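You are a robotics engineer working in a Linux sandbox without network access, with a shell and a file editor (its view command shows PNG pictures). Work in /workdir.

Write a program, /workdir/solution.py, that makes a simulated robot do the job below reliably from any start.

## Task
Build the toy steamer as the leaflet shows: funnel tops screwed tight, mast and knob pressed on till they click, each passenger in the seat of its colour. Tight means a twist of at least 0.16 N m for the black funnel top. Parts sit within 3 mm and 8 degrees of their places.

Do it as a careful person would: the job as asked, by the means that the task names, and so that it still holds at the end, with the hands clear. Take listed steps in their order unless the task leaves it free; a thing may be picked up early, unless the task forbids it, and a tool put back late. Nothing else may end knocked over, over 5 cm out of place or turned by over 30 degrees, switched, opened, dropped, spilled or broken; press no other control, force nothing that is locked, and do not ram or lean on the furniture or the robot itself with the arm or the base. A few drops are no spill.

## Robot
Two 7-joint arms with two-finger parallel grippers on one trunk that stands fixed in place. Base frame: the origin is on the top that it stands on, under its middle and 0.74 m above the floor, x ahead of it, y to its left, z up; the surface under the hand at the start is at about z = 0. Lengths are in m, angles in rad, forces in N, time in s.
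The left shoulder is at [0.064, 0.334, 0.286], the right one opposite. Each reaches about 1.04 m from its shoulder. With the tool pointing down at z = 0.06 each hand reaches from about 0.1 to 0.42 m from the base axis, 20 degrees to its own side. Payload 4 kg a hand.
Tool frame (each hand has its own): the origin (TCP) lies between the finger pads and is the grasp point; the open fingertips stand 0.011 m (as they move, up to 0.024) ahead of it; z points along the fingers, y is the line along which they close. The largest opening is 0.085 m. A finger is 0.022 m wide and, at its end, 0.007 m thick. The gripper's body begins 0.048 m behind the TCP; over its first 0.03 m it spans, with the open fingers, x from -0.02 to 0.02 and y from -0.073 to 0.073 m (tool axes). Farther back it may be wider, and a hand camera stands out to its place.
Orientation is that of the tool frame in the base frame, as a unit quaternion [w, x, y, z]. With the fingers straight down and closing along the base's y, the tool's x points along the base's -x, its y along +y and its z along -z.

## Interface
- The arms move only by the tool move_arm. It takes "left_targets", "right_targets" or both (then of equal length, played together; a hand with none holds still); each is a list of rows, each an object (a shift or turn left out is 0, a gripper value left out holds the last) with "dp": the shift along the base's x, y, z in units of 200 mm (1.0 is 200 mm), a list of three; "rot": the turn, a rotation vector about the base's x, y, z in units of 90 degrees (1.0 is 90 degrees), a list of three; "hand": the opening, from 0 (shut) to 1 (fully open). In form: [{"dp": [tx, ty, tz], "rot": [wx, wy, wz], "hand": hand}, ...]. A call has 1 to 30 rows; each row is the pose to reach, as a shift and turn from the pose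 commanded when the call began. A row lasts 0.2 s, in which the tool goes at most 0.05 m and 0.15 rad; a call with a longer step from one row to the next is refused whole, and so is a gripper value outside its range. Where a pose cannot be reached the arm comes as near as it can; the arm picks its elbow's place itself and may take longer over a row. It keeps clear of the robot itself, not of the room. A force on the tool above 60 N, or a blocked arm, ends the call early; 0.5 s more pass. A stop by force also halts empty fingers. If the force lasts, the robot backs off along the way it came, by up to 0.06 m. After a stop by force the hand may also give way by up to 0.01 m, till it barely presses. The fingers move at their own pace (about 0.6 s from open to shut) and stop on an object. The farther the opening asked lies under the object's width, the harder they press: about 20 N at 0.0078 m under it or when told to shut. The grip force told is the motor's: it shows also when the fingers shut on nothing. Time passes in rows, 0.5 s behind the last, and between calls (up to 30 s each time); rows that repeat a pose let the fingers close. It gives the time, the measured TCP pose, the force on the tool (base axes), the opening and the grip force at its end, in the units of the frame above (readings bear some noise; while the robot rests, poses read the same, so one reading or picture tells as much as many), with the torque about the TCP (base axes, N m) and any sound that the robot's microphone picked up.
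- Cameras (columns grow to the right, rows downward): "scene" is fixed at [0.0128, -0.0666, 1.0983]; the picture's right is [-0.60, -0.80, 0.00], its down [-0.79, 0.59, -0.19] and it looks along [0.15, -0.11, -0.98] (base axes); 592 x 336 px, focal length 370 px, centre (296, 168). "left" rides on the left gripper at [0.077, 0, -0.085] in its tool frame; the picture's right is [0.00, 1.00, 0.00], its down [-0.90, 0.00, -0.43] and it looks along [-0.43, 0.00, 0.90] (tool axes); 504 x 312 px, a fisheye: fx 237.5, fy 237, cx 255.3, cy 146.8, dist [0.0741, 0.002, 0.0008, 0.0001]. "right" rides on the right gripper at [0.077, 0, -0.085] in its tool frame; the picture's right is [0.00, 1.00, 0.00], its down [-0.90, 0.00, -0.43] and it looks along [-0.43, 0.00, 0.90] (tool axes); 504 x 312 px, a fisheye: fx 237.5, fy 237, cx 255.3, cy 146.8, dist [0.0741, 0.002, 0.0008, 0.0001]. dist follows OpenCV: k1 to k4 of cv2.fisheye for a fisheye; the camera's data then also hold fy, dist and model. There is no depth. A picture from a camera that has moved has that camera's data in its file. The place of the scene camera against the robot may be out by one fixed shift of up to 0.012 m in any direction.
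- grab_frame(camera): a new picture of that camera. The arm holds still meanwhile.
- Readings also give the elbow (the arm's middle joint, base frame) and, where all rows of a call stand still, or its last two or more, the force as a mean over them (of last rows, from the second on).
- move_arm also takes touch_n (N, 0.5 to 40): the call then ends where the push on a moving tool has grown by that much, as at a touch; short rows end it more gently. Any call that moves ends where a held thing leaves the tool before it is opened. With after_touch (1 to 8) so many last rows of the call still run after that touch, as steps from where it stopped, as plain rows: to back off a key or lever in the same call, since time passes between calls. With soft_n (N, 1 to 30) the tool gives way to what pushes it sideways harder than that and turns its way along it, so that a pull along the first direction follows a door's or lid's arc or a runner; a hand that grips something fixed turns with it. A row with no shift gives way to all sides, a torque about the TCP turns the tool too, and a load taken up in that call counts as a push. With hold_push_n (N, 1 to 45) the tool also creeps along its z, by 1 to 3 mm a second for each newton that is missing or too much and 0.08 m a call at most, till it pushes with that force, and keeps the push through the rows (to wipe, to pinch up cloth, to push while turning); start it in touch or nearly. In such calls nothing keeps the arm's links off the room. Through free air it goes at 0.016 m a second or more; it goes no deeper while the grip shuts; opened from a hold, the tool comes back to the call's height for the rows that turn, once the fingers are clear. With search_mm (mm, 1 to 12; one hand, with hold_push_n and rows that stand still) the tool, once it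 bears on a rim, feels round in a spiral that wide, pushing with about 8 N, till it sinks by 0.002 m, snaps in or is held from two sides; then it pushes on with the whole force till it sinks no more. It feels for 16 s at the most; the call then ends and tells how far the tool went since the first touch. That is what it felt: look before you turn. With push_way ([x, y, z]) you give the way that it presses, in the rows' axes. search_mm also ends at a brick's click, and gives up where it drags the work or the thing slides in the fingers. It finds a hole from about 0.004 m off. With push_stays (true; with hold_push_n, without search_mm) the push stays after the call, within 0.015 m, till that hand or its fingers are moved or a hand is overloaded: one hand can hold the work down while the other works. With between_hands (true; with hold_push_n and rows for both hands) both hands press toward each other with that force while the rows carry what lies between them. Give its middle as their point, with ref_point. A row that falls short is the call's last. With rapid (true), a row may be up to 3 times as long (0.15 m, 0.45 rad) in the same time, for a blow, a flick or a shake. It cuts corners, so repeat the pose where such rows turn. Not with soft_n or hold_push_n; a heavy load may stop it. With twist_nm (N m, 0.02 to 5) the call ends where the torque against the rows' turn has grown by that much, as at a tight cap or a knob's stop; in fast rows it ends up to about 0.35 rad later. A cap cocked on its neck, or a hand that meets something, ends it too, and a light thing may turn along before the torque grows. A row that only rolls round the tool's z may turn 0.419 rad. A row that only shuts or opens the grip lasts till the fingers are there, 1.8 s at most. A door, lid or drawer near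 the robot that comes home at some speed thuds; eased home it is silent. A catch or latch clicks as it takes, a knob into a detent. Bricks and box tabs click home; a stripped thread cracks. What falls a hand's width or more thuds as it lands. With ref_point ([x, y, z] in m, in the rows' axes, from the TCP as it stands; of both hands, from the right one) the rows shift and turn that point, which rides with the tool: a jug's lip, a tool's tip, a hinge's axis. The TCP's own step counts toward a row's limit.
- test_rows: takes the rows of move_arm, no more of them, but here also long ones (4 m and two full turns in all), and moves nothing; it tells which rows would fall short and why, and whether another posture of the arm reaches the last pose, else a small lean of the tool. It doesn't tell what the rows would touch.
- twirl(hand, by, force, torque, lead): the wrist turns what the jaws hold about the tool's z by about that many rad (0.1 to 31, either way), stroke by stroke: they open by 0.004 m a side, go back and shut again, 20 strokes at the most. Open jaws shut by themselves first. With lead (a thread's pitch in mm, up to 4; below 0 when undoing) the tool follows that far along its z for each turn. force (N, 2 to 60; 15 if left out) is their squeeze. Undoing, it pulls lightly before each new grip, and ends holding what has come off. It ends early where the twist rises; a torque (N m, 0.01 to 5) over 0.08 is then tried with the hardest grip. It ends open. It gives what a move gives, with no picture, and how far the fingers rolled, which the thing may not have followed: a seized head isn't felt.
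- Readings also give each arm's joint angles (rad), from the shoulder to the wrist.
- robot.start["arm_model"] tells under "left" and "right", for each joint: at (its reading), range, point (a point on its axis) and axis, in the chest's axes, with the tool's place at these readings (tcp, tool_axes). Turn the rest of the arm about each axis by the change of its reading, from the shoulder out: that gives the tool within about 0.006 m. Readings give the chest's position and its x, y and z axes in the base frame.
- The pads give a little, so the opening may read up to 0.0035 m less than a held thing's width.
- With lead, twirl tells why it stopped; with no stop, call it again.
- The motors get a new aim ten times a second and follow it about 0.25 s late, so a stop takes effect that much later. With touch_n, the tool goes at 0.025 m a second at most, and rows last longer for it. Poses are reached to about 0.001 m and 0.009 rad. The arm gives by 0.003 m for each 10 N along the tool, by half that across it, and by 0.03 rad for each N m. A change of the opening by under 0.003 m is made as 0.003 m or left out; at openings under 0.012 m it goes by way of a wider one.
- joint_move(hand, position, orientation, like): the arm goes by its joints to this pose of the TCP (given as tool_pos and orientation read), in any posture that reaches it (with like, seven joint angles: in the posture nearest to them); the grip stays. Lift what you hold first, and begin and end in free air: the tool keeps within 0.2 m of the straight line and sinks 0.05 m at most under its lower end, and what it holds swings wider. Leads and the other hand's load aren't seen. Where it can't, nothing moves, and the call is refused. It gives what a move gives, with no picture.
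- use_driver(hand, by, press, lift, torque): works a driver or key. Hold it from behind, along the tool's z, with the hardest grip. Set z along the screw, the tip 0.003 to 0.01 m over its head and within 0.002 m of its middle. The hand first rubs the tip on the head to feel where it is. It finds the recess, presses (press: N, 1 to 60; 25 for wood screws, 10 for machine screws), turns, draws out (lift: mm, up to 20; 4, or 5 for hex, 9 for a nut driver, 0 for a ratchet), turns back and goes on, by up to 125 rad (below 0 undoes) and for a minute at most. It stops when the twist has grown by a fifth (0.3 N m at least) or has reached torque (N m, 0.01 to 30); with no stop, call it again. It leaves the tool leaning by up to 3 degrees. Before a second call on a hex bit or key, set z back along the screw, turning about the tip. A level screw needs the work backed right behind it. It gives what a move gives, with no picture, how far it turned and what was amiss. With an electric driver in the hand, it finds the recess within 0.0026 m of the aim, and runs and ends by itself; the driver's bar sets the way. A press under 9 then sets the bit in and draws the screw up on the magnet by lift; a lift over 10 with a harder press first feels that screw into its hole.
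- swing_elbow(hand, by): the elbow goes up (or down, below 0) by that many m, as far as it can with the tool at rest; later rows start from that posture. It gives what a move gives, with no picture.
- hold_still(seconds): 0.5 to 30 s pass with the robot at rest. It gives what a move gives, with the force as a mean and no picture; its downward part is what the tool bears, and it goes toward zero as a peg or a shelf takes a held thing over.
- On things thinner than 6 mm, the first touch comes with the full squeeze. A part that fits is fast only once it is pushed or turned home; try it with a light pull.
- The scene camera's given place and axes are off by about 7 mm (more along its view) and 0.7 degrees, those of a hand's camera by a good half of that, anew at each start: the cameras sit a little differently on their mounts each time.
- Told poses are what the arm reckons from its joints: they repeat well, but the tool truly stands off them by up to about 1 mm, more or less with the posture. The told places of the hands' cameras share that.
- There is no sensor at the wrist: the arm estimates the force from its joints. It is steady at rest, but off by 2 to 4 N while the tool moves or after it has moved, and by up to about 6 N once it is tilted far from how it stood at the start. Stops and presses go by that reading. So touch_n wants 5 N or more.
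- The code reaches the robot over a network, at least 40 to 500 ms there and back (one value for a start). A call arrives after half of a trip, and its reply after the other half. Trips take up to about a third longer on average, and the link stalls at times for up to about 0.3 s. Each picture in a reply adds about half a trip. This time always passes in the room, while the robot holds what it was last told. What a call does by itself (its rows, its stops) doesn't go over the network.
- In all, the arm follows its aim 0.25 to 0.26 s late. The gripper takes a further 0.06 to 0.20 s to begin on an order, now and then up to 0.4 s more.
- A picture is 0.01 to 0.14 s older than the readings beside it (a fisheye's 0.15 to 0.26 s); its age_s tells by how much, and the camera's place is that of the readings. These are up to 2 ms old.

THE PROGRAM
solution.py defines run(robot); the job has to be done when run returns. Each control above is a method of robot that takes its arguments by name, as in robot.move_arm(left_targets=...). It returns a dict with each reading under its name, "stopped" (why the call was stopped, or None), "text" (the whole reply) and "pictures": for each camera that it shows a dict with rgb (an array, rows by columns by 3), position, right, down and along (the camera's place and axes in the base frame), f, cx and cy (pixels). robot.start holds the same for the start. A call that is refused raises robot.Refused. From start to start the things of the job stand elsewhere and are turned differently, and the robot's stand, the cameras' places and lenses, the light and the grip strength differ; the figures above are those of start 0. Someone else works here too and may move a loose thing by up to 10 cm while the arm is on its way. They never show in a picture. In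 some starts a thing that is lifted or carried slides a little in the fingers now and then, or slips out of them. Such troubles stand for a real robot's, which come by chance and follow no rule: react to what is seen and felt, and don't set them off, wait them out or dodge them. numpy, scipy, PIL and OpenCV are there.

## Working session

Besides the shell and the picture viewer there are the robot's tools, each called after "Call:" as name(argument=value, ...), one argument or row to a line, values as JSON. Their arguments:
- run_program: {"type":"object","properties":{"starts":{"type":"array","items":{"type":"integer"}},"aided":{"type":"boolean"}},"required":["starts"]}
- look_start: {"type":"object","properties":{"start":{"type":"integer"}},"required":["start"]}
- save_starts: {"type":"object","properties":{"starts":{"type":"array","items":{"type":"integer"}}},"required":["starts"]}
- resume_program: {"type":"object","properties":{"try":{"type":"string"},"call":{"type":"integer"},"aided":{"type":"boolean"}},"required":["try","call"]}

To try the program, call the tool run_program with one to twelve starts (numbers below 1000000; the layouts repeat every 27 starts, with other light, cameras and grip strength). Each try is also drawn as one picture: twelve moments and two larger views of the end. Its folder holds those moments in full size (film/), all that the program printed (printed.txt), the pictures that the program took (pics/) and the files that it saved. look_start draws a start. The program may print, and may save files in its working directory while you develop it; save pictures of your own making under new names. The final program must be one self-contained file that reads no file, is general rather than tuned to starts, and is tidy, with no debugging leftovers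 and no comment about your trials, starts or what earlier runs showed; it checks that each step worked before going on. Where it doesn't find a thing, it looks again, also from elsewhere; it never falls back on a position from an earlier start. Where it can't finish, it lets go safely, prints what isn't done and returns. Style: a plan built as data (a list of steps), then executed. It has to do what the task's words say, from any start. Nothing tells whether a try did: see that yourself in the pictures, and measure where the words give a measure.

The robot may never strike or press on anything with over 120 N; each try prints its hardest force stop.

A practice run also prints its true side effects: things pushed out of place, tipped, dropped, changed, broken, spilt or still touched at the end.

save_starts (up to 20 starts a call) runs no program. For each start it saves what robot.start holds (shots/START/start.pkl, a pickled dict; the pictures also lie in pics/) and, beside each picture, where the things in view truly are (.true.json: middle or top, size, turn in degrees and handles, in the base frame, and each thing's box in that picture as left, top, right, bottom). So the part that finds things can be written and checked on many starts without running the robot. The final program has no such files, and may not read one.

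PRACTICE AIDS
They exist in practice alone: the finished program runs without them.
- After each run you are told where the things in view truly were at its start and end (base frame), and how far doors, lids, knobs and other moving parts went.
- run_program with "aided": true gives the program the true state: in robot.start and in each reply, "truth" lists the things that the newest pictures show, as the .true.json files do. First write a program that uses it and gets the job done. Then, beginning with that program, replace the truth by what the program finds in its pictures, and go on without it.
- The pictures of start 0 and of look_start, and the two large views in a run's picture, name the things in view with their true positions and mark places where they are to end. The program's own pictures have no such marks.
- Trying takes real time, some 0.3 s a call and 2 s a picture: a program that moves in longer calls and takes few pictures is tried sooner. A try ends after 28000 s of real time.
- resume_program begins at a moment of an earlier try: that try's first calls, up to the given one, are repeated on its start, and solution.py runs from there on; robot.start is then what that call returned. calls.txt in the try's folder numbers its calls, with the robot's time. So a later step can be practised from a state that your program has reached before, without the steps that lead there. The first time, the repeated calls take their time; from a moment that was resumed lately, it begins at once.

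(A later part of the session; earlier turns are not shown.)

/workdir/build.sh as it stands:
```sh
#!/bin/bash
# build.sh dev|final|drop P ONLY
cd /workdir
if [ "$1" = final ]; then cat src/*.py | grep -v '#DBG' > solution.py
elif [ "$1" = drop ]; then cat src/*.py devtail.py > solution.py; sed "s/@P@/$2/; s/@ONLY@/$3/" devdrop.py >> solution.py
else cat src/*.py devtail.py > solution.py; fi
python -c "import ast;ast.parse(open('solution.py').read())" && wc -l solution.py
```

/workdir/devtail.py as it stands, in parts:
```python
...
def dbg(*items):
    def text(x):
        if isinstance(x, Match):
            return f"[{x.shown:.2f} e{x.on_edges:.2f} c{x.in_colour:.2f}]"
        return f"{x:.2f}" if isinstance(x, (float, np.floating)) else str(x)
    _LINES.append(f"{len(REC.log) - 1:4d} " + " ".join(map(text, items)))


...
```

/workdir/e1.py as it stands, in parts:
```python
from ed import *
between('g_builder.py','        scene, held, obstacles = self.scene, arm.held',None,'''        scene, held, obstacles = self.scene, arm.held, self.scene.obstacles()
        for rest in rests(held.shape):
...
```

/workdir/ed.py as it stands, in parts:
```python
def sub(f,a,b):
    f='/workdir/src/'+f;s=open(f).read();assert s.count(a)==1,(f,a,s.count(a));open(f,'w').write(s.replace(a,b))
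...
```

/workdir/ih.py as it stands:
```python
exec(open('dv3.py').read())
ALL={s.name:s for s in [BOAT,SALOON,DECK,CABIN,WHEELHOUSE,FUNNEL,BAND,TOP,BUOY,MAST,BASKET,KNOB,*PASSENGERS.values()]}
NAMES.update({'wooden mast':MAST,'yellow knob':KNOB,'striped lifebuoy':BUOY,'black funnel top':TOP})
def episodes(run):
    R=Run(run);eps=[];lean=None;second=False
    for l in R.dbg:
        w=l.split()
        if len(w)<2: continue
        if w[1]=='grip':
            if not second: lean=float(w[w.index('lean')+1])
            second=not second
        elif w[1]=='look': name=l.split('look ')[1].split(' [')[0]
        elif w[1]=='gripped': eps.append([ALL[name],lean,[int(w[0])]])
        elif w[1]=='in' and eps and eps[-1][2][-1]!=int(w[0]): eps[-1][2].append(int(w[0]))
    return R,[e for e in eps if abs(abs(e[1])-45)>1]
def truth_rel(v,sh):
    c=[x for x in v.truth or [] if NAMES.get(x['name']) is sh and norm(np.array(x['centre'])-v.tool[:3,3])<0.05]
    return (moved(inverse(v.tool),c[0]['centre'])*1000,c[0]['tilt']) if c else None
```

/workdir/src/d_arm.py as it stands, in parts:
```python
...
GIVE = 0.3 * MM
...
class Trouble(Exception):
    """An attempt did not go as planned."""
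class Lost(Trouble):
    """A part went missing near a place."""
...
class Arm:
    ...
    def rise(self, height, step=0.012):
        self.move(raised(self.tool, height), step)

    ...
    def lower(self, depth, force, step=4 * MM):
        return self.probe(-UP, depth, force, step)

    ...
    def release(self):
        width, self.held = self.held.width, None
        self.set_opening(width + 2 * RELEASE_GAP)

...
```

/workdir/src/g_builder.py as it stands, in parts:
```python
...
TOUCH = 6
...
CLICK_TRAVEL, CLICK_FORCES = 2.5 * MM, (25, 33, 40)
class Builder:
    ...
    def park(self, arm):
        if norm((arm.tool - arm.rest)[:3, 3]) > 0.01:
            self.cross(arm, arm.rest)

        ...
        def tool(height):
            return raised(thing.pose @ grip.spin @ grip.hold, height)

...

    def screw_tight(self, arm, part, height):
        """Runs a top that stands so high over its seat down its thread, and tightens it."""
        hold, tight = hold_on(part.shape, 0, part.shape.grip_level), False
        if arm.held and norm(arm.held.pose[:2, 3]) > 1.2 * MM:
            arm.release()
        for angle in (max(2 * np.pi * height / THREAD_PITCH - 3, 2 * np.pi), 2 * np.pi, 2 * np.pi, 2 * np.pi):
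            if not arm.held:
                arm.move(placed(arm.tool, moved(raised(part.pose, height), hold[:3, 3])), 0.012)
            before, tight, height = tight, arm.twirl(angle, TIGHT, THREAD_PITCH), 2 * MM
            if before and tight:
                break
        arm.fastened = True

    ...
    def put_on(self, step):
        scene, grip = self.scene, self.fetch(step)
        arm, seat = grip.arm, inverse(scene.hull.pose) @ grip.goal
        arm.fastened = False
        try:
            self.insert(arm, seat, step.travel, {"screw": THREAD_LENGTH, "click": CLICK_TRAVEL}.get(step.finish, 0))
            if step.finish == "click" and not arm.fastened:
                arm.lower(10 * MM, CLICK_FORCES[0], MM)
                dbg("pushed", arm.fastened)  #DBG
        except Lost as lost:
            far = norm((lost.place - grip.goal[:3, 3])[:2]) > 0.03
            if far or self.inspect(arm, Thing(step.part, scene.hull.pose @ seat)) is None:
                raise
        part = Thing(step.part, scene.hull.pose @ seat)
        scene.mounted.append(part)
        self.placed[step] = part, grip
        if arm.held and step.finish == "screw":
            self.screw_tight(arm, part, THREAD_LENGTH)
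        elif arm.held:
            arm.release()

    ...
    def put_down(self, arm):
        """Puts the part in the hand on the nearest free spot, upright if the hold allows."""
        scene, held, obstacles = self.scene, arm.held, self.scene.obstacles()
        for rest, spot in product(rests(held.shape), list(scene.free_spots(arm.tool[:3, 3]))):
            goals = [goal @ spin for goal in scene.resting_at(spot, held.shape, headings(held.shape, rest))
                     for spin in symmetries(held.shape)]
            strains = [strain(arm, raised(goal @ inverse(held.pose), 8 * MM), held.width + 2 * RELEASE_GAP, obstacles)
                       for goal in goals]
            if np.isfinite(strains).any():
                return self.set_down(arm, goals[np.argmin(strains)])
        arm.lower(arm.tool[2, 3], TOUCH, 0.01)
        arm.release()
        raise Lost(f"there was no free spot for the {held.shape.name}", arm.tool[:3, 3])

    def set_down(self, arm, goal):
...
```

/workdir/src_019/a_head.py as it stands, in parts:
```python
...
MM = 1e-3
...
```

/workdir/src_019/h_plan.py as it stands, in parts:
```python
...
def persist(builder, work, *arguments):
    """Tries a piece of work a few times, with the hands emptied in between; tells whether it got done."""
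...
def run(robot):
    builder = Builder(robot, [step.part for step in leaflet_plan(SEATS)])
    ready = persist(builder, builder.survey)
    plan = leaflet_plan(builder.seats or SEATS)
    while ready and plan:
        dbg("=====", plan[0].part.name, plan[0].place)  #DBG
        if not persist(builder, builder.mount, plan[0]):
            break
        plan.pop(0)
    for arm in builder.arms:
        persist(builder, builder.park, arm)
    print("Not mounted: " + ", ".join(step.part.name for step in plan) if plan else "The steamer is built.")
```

```bash
cd /workdir; for d in runs/017* runs/019*; do echo $d $(grep -A22 '===== knob\|===== mast' $d/dbg.txt | grep -E 'pushed|lowered|=====|standing' | awk '{print $0}' | cut -c1-60 | tr '\n' '|' | sed 's/  */ /g' | cut -c1-420); done; cat devtail.py devdrop.py
```

```text
runs/017_start1 435 ===== mast (125, 0)| 458 lowered 0.00 [-0.04 0.02 0.43]| 460 pushed True| 466 standing [-0.11 0.23 -0.25] [0.92 e0.81 c1.00]| 492 ===== knob (125, 0)| 516 lowered 0.00 [0.03 0.18 0.11]| 518 pushed True| 524 standing [-0.02 0.14 -1.96] [1.00 e0.77 c0.95]| 524 ===== blue passenger (-101, 42)|
runs/017_start11
runs/017_start14 427 ===== mast (125, 0)| 450 lowered 1.02 [ 0.37 0.07 -0. ]| 452 pushed True| 458 standing [-0.06 -0.07 -0.14] [0.92 e0.89 c1.00]| 484 ===== knob (125, 0)| 508 lowered 0.00 [0.15 0.12 0.49]| 510 pushed True| 516 standing [ 0.02 -0.01 -0.83] [1.00 e0.94 c1.00]| 516 ===== blue passenger (-101, 42)|
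runs/017_start20 442 ===== mast (125, 0)| 465 lowered 0.00 [ 0.36 -0.24 1.28]| 467 pushed True| 473 standing [-0.06 0.02 -0.17] [0.92 e0.89 c1.00]| 473 ===== basket (125, 0)| 499 ===== knob (125, 0)| 523 lowered 0.00 [-0.15 -0.18 -0.13]| 525 pushed True| 531 standing [ 0.02 0.02 -1.13] [1.00 e0.94 c1.00]| 531 ===== blue passenger (-101, 42)|
runs/017_start25 437 ===== mast (125, 0)| 460 lowered 1.12 [-0.19 -0.09 -0. ]| 462 pushed True| 468 standing [-0.1 0.14 -0.25] [0.92 e0.90 c1.00]| 494 ===== knob (125, 0)| 518 lowered 0.00 [-0.18 -0.19 -0.14]| 520 pushed True| 526 standing [-0.02 0.13 -1.44] [1.00 e0.92 c0.98]| 526 ===== blue passenger (-101, 42)|
runs/017_start3 446 ===== mast (125, 0)| 469 lowered 0.00 [0.22 0.16 0.35]| 471 pushed True| 477 standing [-0.05 -0.02 -0.39] [0.92 e0.90 c1.00]| 503 ===== knob (125, 0)| 527 lowered 0.00 [0.37 0.07 0.25]| 529 pushed True| 535 standing [ 0.02 0.04 -1.37] [1.00 e0.90 c1.00]| 535 ===== blue passenger (-101, 42)|
runs/017_start5
runs/017_start8 442 ===== mast (125, 0)| 465 lowered 0.00 [-0.08 0.03 0.84]| 467 pushed True| 473 standing [-0.08 0.24 -0.25] [0.92 e0.76 c1.00]| 473 ===== basket (125, 0)| 508 ===== knob (125, 0)| 532 lowered 0.00 [0.68 0.29 0.2 ]| 534 pushed True| 540 standing [ 0. 0.12 -1.65] [1.00 e0.81 c0.85]| 540 ===== blue passenger (-101, 42)|
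runs/019_start10
runs/019_start12 426 ===== mast (125, 0)| 449 lowered -0.00 [0.15 0.49 1.21]| 450 pushed True| 457 standing [-0.06 0.06 -0.41] [0.92 e0.76 c1.00]| 457 ===== basket (125, 0)| 484 ===== knob (125, 0)| 508 lowered 0.00 [ 0.69 -0.23 0.47]| 509 pushed True| 516 standing [-0. 0.12 -1.4 ] [1.00 e0.93 c1.00]| 516 ===== blue passenger (-101, 42)|
runs/019_start13 428 ===== mast (125, 0)| 451 lowered 0.00 [0.03 0.06 0.89]| 452 pushed True| 459 standing [-0.08 0.25 -0.29] [0.92 e0.84 c1.00]| 459 ===== basket (125, 0)| 486 ===== knob (125, 0)| 510 lowered 0.00 [ 0.49 -0. 0.3 ]| 511 pushed True| 518 standing [-0. 0.15 -1.6 ] [1.00 e0.88 c1.00]| 518 ===== blue passenger (-101, 42)|
runs/019_start15 440 ===== mast (125, 0)| 463 lowered 0.00 [0.19 0.06 0.26]| 464 pushed True| 471 standing [-0.12 0.25 0.16] [0.92 e0.84 c0.99]| 471 ===== basket (125, 0)| 498 ===== knob (125, 0)| 522 lowered 0.00 [ 0.12 -0.21 0.23]| 523 pushed True| 530 standing [-0.03 0.16 -1.48] [1.00 e0.90 c0.99]| 530 ===== blue passenger (-101, 42)|
runs/019_start16 428 ===== mast (125, 0)| 451 lowered -0.00 [0.3 0.13 0.97]| 452 pushed True| 459 standing [-0.1 0.22 -0.27] [0.92 e0.86 c1.00]| 459 ===== basket (125, 0)| 485 ===== knob (125, 0)| 509 lowered 0.00 [-0. -0.17 0.4 ]| 510 pushed True| 517 standing [-0.02 0.18 -1.41] [1.00 e0.92 c0.91]| 517 ===== blue passenger (-101, 42)|
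runs/019_start18 438 ===== mast (125, 0)| 461 lowered 5.73 [ 0.57 0.1 -0. ]| 466 lowered 5.31 [ 0.43 -0.31 -0. ]|
runs/019_start19
runs/019_start21
runs/019_start22 441 ===== mast (125, 0)| 464 lowered 0.79 [ 0.06 0.03 -0. ]| 465 pushed True| 472 standing [-0.09 0.1 0.19] [0.92 e0.94 c1.00]| 472 ===== basket (125, 0)| 504 ===== knob (125, 0)| 528 lowered 0.00 [ 0.28 -0.04 0.94]| 529 pushed True| 536 standing [-0.01 0.11 -1.52] [1.00 e0.95 c1.00]| 536 ===== blue passenger (-101, 42)|
runs/019_start23 446 ===== mast (125, 0)| 469 lowered 1.15 [ 0.57 -0.11 -0. ]| 470 pushed True| 474 standing [-0.11 0.03 -0.39] [0.92 e0.90 c1.00]| 474 ===== basket (125, 0)| 501 ===== knob (125, 0)| 525 lowered 1.15 [ 0.65 0.38 -0. ]| 526 pushed True| 533 standing [-0.04 0.06 -0.45] [1.00 e0.87 c0.98]| 533 ===== blue passenger (-101, 42)|
runs/019_start7 431 ===== mast (125, 0)| 454 lowered 0.84 [ 0.36 0.09 -0. ]| 455 pushed True| 462 standing [-0.16 0.19 0.24] [0.92 e0.90 c1.00]| 462 ===== basket (125, 0)| 489 ===== knob (125, 0)| 513 lowered 0.00 [0.04 0.27 0.44]| 514 pushed True| 521 standing [-0.05 0.09 -0.48] [1.00 e0.94 c1.00]| 521 ===== blue passenger (-101, 42)|
runs/019_start9


class _Recorder:
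    def __init__(self, robot):
        self._robot, self.start, self.Refused = robot, robot.start, robot.Refused
        self.log = [("start", {}, robot.start)]

    def __getattr__(self, name):
        def call(**kwargs):
            try:
                reply = getattr(self._robot, name)(**kwargs)
            except self.Refused as refusal:
                self.log.append((name, kwargs, str(refusal)))
                dbg("REFUSED", name, str(refusal)[:300])
                raise
            self.log.append((name, kwargs, {**reply, "pictures": {k: {a: b for a, b in p.items() if a != "rgb"}
                                                                  for k, p in reply.get("pictures", {}).items()}}))
            if reply.get("heard") or reply.get("stopped"):
                dbg("  >>", name, reply.get("heard"), str(reply.get("stopped"))[:110])
            return reply
        return call


_LINES = []


def dbg(*items):
    def text(x):
        if isinstance(x, Match):
            return f"[{x.shown:.2f} e{x.on_edges:.2f} c{x.in_colour:.2f}]"
        return f"{x:.2f}" if isinstance(x, (float, np.floating)) else str(x)
    _LINES.append(f"{len(REC.log) - 1:4d} " + " ".join(map(text, items)))


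_plain_run = run


def run(robot):
    import pickle, time, traceback
    global REC
    REC = _Recorder(robot)
    np.set_printoptions(precision=2, suppress=True, linewidth=200)
    began = time.time(), time.process_time()
    try:
        _plain_run(REC)
    except Exception:
        traceback.print_exc(limit=-3, file=__import__("sys").stdout)
    finally:
        pickle.dump(REC.log, open("log.pkl", "wb"))
        open("dbg.txt", "w").write("\n".join(_LINES) + "\n")
        print(f"{len(REC.log)} calls, {time.time() - began[0]:.0f} s, cpu {time.process_time() - began[1]:.0f} s")


import builtins as _builtins
_SAID = []


def print(*items):
    text = " ".join(map(str, items))
    if text.startswith("Trouble"):
        _SAID.append(text)
        if _SAID.count(text) > 1:
            return
    _builtins.print(text[:110])


# ---- dev only: drop parts on purpose
import os as _os
_RNG = np.random.default_rng(int.from_bytes(_os.urandom(4), "little"))
_DROPPED = {}
_DROP_P = float("@P@")
_ONLY = "@ONLY@".split(",")
ATTEMPTS = 5
LOOKOUTS_ALL = LOOKOUTS
_plain_insert = Builder.insert


def _insert(self, arm, seat, entry, short):
    key = (arm.held.shape.name, round(seat[0, 3], 2), round(seat[1, 3], 2))
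    if key not in _DROPPED:
        _DROPPED[key] = _RNG.random() < _DROP_P and any(word in key[0] for word in _ONLY)
        if _DROPPED[key]:
            goal = raised(self.scene.hull.pose @ seat @ inverse(arm.held.pose), entry + 0.05)
            share = _RNG.choice([0.0, _RNG.uniform(0.1, 0.9), _RNG.uniform(0.1, 0.9), _RNG.uniform(0.85, 1.0)])
            lean = _RNG.choice([0, 0, _RNG.uniform(10, 45), -_RNG.uniform(10, 35)]) * DEG
            start = raised(arm.tool, _RNG.uniform(0.02, 0.08))
            pose = nudged(start, np.r_[(goal - start)[:3, 3], rotation_between(start, goal)] * share) @ turn(y=lean)
            obstacles = self.scene.obstacles()
            for _ in range(30):
                if obstacles.room(moved(raised(pose, -0.02), arm.cloud)) >= ROOM:
                    break
                pose = raised(pose, 0.01)
            if arm.posture(pose) is not None:
                self.travel(arm, pose)
                dbg("DROP", key[0], "share", share, "lean", lean / DEG, (arm.tool @ arm.held.pose)[:3, 3] * 1000)
                arm.set_opening(arm.held.width + 6 * MM)
                arm.set_opening(0)
    return _plain_insert(self, arm, seat, entry, short)


Builder.insert = _insert
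_plain_hunt = Builder.hunt


def _hunt(self, near):
    global LOOKOUTS
    LOOKOUTS = sorted(LOOKOUTS_ALL, key=lambda spot: norm(spot - near))[:3] if self.placed else LOOKOUTS_ALL
    _plain_hunt(self, near)
    LOOKOUTS = LOOKOUTS_ALL


Builder.hunt = _hunt


def _plain_run(robot):
    builder = Builder(robot, [step.part for step in leaflet_plan(SEATS)])
    persist(builder, builder.survey)
    failed = []
    for step in leaflet_plan(builder.seats):
        if any(step.level > old.level and norm(np.subtract(step.place, old.place)) < 35 for old in failed):
            continue
        dbg("=====", step.part.name, step.place)
        if not persist(builder, builder.mount, step):
            failed.append(step)
            dbg("FAILED", step.part.name)
            if step.part in builder.scene.missing:
                builder.scene.parts.remove(step.part)
    _builtins.print("failed:", [step.part.name for step in failed])


def print(*items):
    pass
```

```bash
cd /workdir; cat slides.py; ls runs | tr '\n' ' '; python slides.py $(ls runs | grep -E '^01[3-79]') 2>&1 | tail -70
```

```text
# usage: slides.py run...  : prints changes of the held part relative to the tool, and moves of loose things, from the truth
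exec(open('dv3.py').read())
def tool(r,h):
    w,x,y,z=r[h+'_orientation'];T=shift(*r[h+'_tool_pos']);T[:3,:3]=Rotation.from_quat([x,y,z,w]).as_matrix();return T
for run in sys.argv[1:]:
    log=pickle.load(open(f'/workdir/runs/{run}/log.pkl','rb'));prev={};print('--',run)
    for i,(n,a,r) in enumerate(log):
        if not isinstance(r,dict) or 'left_tool_pos' not in r: continue
        for h in ('left','right'):
            T=tool(r,h);cur=None
            if r[h+'_gripper_force']>5 and r[h+'_grip_width']>0.008:
                c=[x for x in r.get('truth',[]) if norm(np.array(x['centre'])-T[:3,3])<0.05 and 'hull' not in x['name']]
                if c:
                    x=min(c,key=lambda x:norm(np.array(x['centre'])-T[:3,3]));cur=(x['name'],moved(inverse(T),x['centre'])*1000,x['tilt'])
            p=prev.get(h)
            if p and cur and p[0]==cur[0] and (norm(p[1]-cur[1])>1.7 or abs(p[2]-cur[2])>1.5): print(i,n,h,cur[0],'slid',cur[1]-p[1],'tilt',p[2],cur[2],'lean',round(np.arcsin(-T[2,0])/DEG))
            if p and not cur and r[h+'_gripper_force']>5 or 'left the' in str(r.get('stopped')): print(i,n,h,'lost',p and p[0],T[:3,3]*1000,r[h+'_grip_width'],r.get('stopped'),r.get('heard'),[(x['centre'],x['tilt'],x['yaw']) for x in r.get('truth',[]) if p and x['name']==p[0]])
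            prev[h]=cur
002_start1 004_start0 005_start25 006_start25 007_start25 008_start25 009_start25 010_start25 011_start25 012_start1 012_start11 012_start14 012_start17 012_start20 012_start3 012_start5 012_start8 013_start25 013_start3 014_start25 015_start1 015_start14 015_start20 015_start25 015_start3 015_start8 016_start1 016_start25 016_start3 016_start8 017_start1 017_start11 017_start14 017_start20 017_start25 017_start3 017_start5 017_start8 018_start0 018_start11 018_start2 018_start4 018_start5 018_start6 019_start10 019_start12 019_start13 019_start15 019_start16 019_start18 019_start19 019_start21 019_start22 019_start23 019_start7 019_start9 -- 015_start3
140 joint_move left lost white saloon block [410.6 -59.5 155.3] 0.0012 stopped (left hand): the held thing left the tool; the commanded pose is now the measured one None [([0.418, -0.037, 0.015], 0, -89.0)]
140 joint_move right lost None [ 289.4 -599.8  300.5] 0.0853 stopped (left hand): the held thing left the tool; the commanded pose is now the measured one None []
163 move_arm left lost white saloon block [417.5 -37.2  69.8] 0.0341 stopped in row 4 (left hand): the held thing left the tool; the commanded pose is now the measured one None [([0.42, -0.038, 0.015], 0, -88.0)]
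163 move_arm right lost None [ 289.7 -599.3  300.4] 0.0853 stopped in row 4 (left hand): the held thing left the tool; the commanded pose is now the measured one None []
248 joint_move left blue upper deck slid [ 0.3 -0.5 -0.5] tilt 0 20 lean 0
-- 015_start8
212 joint_move left blue upper deck slid [-0.15 -0.3  -0.73] tilt 0 20 lean 0
-- 016_start1
284 move_arm left red funnel slid [-0.39 -0.15  0.69] tilt 0 2 lean 30
289 move_arm left red funnel slid [ 0.26 -0.23 -0.27] tilt 2 6 lean 30
293 move_arm left red funnel slid [-0.59 -0.01  0.68] tilt 6 1 lean 25
341 joint_move right white funnel band slid [ 0.1  -0.41  5.28] tilt 0 2 lean 0
-- 016_start25
277 joint_move left lost red funnel [329.8 138.1 107.8] 0.0 stopped (left hand): the held thing left the tool; the commanded pose is now the measured one None [([0.327, 0.126, 0.019], 90, -108.0), ([0.3, -0.162, 0.095], 0, -105.0)]
277 joint_move right lost None [ 289.1 -600.5  301.1] 0.0503 stopped (left hand): the held thing left the tool; the commanded pose is now the measured one None []
301 joint_move left red funnel slid [-0.41 -0.82 -0.58] tilt 90 0 lean -45
381 joint_move right white funnel band slid [ 0.17  0.81 -4.25] tilt 4 5 lean 7
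430 move_arm right white funnel band slid [ 0.15 -1.12  0.38] tilt 0 2 lean 2
521 move_arm left striped lifebuoy slid [ 0.26  0.25 -0.02] tilt 1 3 lean 18
537 move_arm left striped lifebuoy slid [-0.5  -0.7  -0.11] tilt 3 0 lean 19
-- 016_start3
270 move_arm left red funnel slid [-0.57  0.06 -0.64] tilt 1 7 lean 6
274 move_arm left red funnel slid [ 0.35 -0.15  0.65] tilt 7 3 lean 1
275 move_arm left red funnel slid [-0.34  0.93 -0.09] tilt 3 5 lean 1
284 move_arm left red funnel slid [ 0.72  0.16 -0.35] tilt 5 2 lean -3
376 move_arm right white funnel band slid [ 0.15 -0.09  0.01] tilt 0 2 lean 2
401 move_arm right white funnel band slid [0.09 0.36 0.01] tilt 0 3 lean -3
451 move_arm right white funnel band slid [ 0.05 -0.89 -0.08] tilt 0 2 lean 2
542 move_arm left striped lifebuoy slid [-1.18 -0.75  0.23] tilt 1 3 lean 16
558 move_arm left striped lifebuoy slid [-0.78  0.37 -0.81] tilt 2 0 lean 16
-- 016_start8
399 move_arm right white funnel band slid [0.7  0.07 0.2 ] tilt 0 2 lean 2
-- 017_start1
-- 017_start11
314 joint_move right white funnel band slid [-0.1  -0.17 -3.5 ] tilt 0 0 lean 5
318 joint_move right white funnel band slid [-0.15  0.66 -0.07] tilt 1 4 lean 0
-- 017_start14
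-- 017_start20
87 joint_move left orange lifeboat slid [-0.4 -1.6  1.1] tilt 0 0 lean 0
-- 017_start25
69 joint_move left orange lifeboat slid [1.86 0.06 0.6 ] tilt 0 0 lean 0
310 move_arm right white funnel band slid [-0.22  0.66  0.52] tilt 0 3 lean 5
316 move_arm right white funnel band slid [-1.01  0.17  0.  ] tilt 3 0 lean 4
-- 017_start3
-- 017_start5
-- 017_start8
311 move_arm right white funnel band slid [3.05 0.31 0.15] tilt 0 1 lean 5
-- 019_start10
-- 019_start12
132 move_arm left white saloon block slid [-0.4  -0.51  2.3 ] tilt 0 0 lean 0
157 joint_move left blue upper deck slid [0.2  0.29 3.2 ] tilt 0 0 lean 0
305 move_arm right white funnel band slid [ 1.34 -0.37 -0.32] tilt 0 2 lean 5
-- 019_start13
-- 019_start15
308 joint_move right white funnel band slid [-0.17 -0.1  -3.5 ] tilt 0 0 lean 0
344 move_arm right white funnel band slid [ 0.41  0.46 -0.3 ] tilt 2 0 lean 0
427 move_arm left striped lifebuoy slid [ 0.3  -0.43  0.1 ] tilt 1 3 lean 20
-- 019_start16
-- 019_start18
-- 019_start19
114 move_arm left orange lifeboat slid [-0.26 -0.21 -2.  ] tilt 0 0 lean -1
-- 019_start21
-- 019_start22
495 move_arm right green lookout basket slid [ 0.82 -0.7  -0.2 ] tilt 0 2 lean 0
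500 move_arm right green lookout basket slid [0.12 1.07 0.6 ] tilt 2 0 lean 0
-- 019_start23
-- 019_start7
-- 019_start9
87 joint_move left orange lifeboat slid [-0.57  0.24  1.6 ] tilt 0 0 lean 0
```

```bash
cd /workdir; cat hc2.py t29.py dv3.py off.py ed.py
```

```text
# hunt cases from drop runs: (run, shape, views, truth entry, scene)
exec(open('ih.py').read())
def cases(run):
    R=Run(run);L=[l for l in R.dbg if l]
    m=re.findall(r'array\(\[(.*?)\]\)',[l for l in L if ' survey ' in l][0]);P=[np.array(x.split(','),float)*MM for x in m]
    for k,l in enumerate(L):
        if ' DROP ' not in l: continue
        sh=ALL[l.split(' DROP ')[1].split(' share')[0]];p=np.array(re.search(r'\[(.*)\]',l)[1].split(),float)*MM
        h=[x for x in L[k:k+30] if ' hunt ' in x]
        if not h or any('=====' in x for x in L[k:L.index(h[0])]): continue
        i=int(h[0].split()[0]);spot=np.array(re.search(r'\[(.*?)\]',h[0])[1].split(),float)
        ids=[j for j in R.frames if j>i][:2];V=[R.view(j) for j in ids];T=list({(x['name'],tuple(np.round(x['centre'],2))):x for v in V for x in v.truth}.values())
        c=[x for x in T if NAMES.get(x['name']) is sh];t=min(c,key=lambda x:norm((x['centre']-p)[:2])) if c else None
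        if t and norm((t['centre']-p)[:2])>0.2: t=None
        S=truth_scene([x for x in T if x is not t]);S.parts.append(sh);S.trays=[Thing(TRAY,shift(*q)) for q in P[:2]];S.fixtures.append(Thing(LEAFLET,shift(*P[2])))
        S.mounted,S.loose=S.loose,[]
        yield R,int(l.split()[0]),sh,V,spot,t,S
exec(open('hc2.py').read())
for run in sys.argv[1:]:
  for R,i,sh,V,spot,t,S in cases(run):
    if t and t['centre'][2]<0.035 or not t: continue
    t0=time.time();sights=[S.sight(v,sh) for v in V];alike=[th for th in S.mounted if set(th.shape.skin[2])&set(sh.skin[2])]
    F=search_tumbled(sights,around(spot,.15),alike+S.fixtures)+search_tumbled(sights[::-1],around(spot,.15),alike+S.fixtures)
    F=sorted(F,key=lambda m:-m.score);out=[]
    for m in F:
        if all(norm(m.thing.middle-o.thing.middle)>0.01 for o in out): out.append(m)
    print(run[4:],i,sh.name,np.round(np.array(t['centre'])*1000),t['tilt'],'%.0fs'%(time.time()-t0),*[f"| d{norm(m.thing.middle-t['centre'])*1000:.0f} t{np.arccos(m.thing.pose[2,2])/DEG:.0f} {ms(m)} {int(S.supported(m.thing))}{int(not any(overlap(m.thing,o) for o in S.things))}" for m in out[:3]],flush=True)
import pickle,sys,time,glob,re
import numpy as np
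exec(''.join(open(f).read() for f in sorted(glob.glob('/workdir/src/*.py'))))
from cam import mosaic,save
np.set_printoptions(precision=2,suppress=True,linewidth=190)
DBG=[]
def dbg(*a): DBG.append(a)
def ms(m): return f"[{m.shown:.2f} e{m.on_edges:.2f} c{m.in_colour:.2f}]"
class Run:
    def __init__(s,run):
        s.dir=f'/workdir/runs/{run}';s.log=pickle.load(open(s.dir+'/log.pkl','rb'));s.dbg=open(s.dir+'/dbg.txt').read().split('\n')
        fs=sorted(glob.glob(s.dir+'/pics/*.png'),key=lambda f:int(f.split('/')[-1].split('_')[0]));fs=[f for f in fs if not f.split('/')[-1].startswith('000_')]
        s.frames=[i for i,l in enumerate(s.log) if l[0]=='grab_frame'];s.files=dict(zip(s.frames,fs));s.corr={}
        for l in s.dbg:
            m=re.match(r' *\d+ calibrated (\w+) \[(.*?)\] \[(.*?)\]',l)
            if m: s.corr[m[1]]=shift(*np.array(m[2].split(),float)*MM)@turn(*np.array(m[3].split(),float)*MM)
    def rgb(s,i): return cv2.imread(s.files[i])[:,:,::-1].copy()
    def view(s,i,held=None):
        n,a,r=s.log[i];h=a['camera'];p=dict(r['pictures'][h]);p['rgb']=s.rgb(i);last=s.log[i-1][2]
        v=View(p,last[h+'_grip_width'],s.corr.get(h,np.eye(4)),held);v.side=h;v.truth=r.get('truth');v.rep=last;return v
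    def show(s,ids,nc=3,sc=1): mosaic([s.rgb(i) for i in ids],nc,'/workdir/v/a.png',sc,labels=ids)
def overlay(sight,pose,size=None,N=300):
    v=sight.view;P,px,n,c,_=sight.contour(pose)
    allp=v.project(moved(pose,sight.shape.corners));ctr=(allp.min(0)+allp.max(0))/2
    half=(allp.max(0)-allp.min(0)).max()/2+8 if size is None else size/2
    s=N/(2*half);M=np.array([[s,0,N/2-s*ctr[0]],[0,s,N/2-s*ctr[1]]])
    im=cv2.warpAffine(v.rgb,M,(N,N),flags=cv2.INTER_CUBIC).clip(0,255).astype(np.uint8)
    for p in px: cv2.circle(im,tuple(np.round((M@[*p,1])*8).astype(int).tolist()),8,(255,0,255),-1,cv2.LINE_AA,3)
    return im
NAMES={'orange lifeboat':BOAT,'white saloon block':SALOON,'blue upper deck':DECK,'tall wheelhouse':WHEELHOUSE,'low yellow cabin':CABIN,'red funnel':FUNNEL,'white funnel band':BAND,'green lookout basket':BASKET,**{c+' peg passenger':p for c,p in PASSENGERS.items()}}
def held_truth(v):
    for x in v.truth:
        if x['name'] in NAMES and norm(np.array(x['centre'])-v.tool[:3,3])<0.04 and x['tilt']<2:
            sh=NAMES[x['name']];return Thing(sh,shift(*(np.array(x['centre'])-sh.middle))@turn(z=x['yaw']*DEG))
NAMES.update({'striped lifebuoy':BUOY,'black funnel top':TOP,'wooden mast':MAST,'yellow knob':KNOB})
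def truth_scene(truth,hull=None):
    S=Scene([(0.064,0.334),(0.064,-0.334)],[])
    for x in truth:
        if 'hull' in x['name']: S.hull=Thing(HULL,shift(*x['centre'][:2])@turn(z=x['yaw']*DEG))
        elif x['name'] in NAMES and x['tilt']<3:
            sh=NAMES[x['name']];S.loose.append(Thing(sh,shift(*(np.array(x['centre'])-sh.middle))@turn(z=x['yaw']*DEG)));S.parts.append(sh)
    return S
# offline harness: nominal scene + arms, no robot
exec(open('/workdir/dv3.py').read())
_start=pickle.load(open('/workdir/shots/25/start.pkl','rb'))
class FakeRobot:
    start=_start
    class Refused(Exception): pass
R90=turn(z=-np.pi/2)
def nominal(dy=0.0,done=0,hull=(0.3,-0.15,-90)):
    plan=leaflet_plan(SEATS);B=Builder(FakeRobot(),[s.part for s in plan]);S=B.scene;B.seats=SEATS
    P=lambda x,y,z=5:shift(x*MM,y*MM+dy,z*MM)@R90
    S.hull=Thing(HULL,shift(hull[0],hull[1]+dy)@turn(z=hull[2]*DEG))
    S.trays=[Thing(TRAY,shift(0.34,y+dy)) for y in (0.195,-0.495)]
    S.fixtures.append(Thing(LEAFLET,shift(0.571,-0.15+dy)))
    L=[(BOAT,292,124),(BOAT,292,207),(SALOON,455,195),(DECK,370,195,13),(CABIN,292,277),(WHEELHOUSE,452,-423),(FUNNEL,225,195),(FUNNEL,225,267),(BAND,304,-423),(BAND,378,-423),(TOP,378,-495),(TOP,452,-495),(BUOY,225,123),(MAST,452,-567),(BASKET,378,-567),(KNOB,304,-495),
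       (PASSENGERS['blue'],230,-567),(PASSENGERS['purple'],230,-495),(PASSENGERS['yellow'],230,-423),(PASSENGERS['green'],304,-567)]
    for k,(st,l) in enumerate(zip(plan,L)):
        assert st.part is l[0]
        if k<done: S.mounted.append(Thing(st.part,S.hull.pose@st.seat))
        else: S.loose.append(Thing(l[0],P(*l[1:])))
    for a in B.arms: a.aim=a.measured=a.rest;a.joints=a.posture(a.rest)
    return B,plan
def sub(f,a,b):
    f='/workdir/src/'+f;s=open(f).read();assert s.count(a)==1,(f,a,s.count(a));open(f,'w').write(s.replace(a,b))
def between(f,a,b,new):
    f='/workdir/src/'+f;s=open(f).read();assert s.count(a)==1,(f,a,s.count(a));i=s.index(a);j=s.index(b,i) if b else len(s);open(f,'w').write(s[:i]+new+s[j:])
```

```bash
cd /workdir; cat > /tmp/e.py <<'EOF'
from ed import *
sub('g_builder.py','''            if step.finish == "click" and not arm.fastened:
                arm.lower(10 * MM, CLICK_FORCES[0], MM)
                dbg("pushed", arm.fastened)  #DBG
''','''            if step.finish == "click":
                self.click_home(arm)
''')
sub('g_builder.py','''    def screw_tight(self, arm, part, height):''','''    def click_home(self, arm):
        """Pushes the part in the hand till it clicks. A tall one that won't is taken off again, lest it topple."""
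        shape = arm.held.shape
        tall = shape.height > 4 * shape.radius
        for force in CLICK_FORCES if tall else CLICK_FORCES[:1]:
            if not arm.fastened:
                arm.lower(CLICK_TRAVEL + force * GIVE, force, MM)
                dbg("pushed", force, arm.fastened)  #DBG
        if tall and not arm.fastened:
            arm.rise(0.04)
            raise Trouble(f"the {shape.name} did not click")

    def screw_tight(self, arm, part, height):''')
sub('g_builder.py','''        arm.lower(arm.tool[2, 3], TOUCH, 0.01)
        arm.release()
        raise Lost(f"there was no free spot for the {held.shape.name}", arm.tool[:3, 3])
''','''        self.let_go(arm)
        raise Lost(f"there was no free spot for the {held.shape.name}", arm.tool[:3, 3])

    def let_go(self, arm):
        """Lowers the part in the hand till it touches what is under it, and leaves it there."""
        arm.lower(arm.tool[2, 3], TOUCH, 0.01)
        arm.release()

    def stand_clear(self, arm):
        if arm.held:
            self.let_go(arm)
        self.park(arm)
''')
sub('h_plan.py','persist(builder, builder.park, arm)','persist(builder, builder.stand_clear, arm)')
EOF
python /tmp/e.py; python undef.py; ./build.sh dev
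```

```text
undefined set()
unused {'__getattr__'}
attrs? set()
2023 solution.py
```

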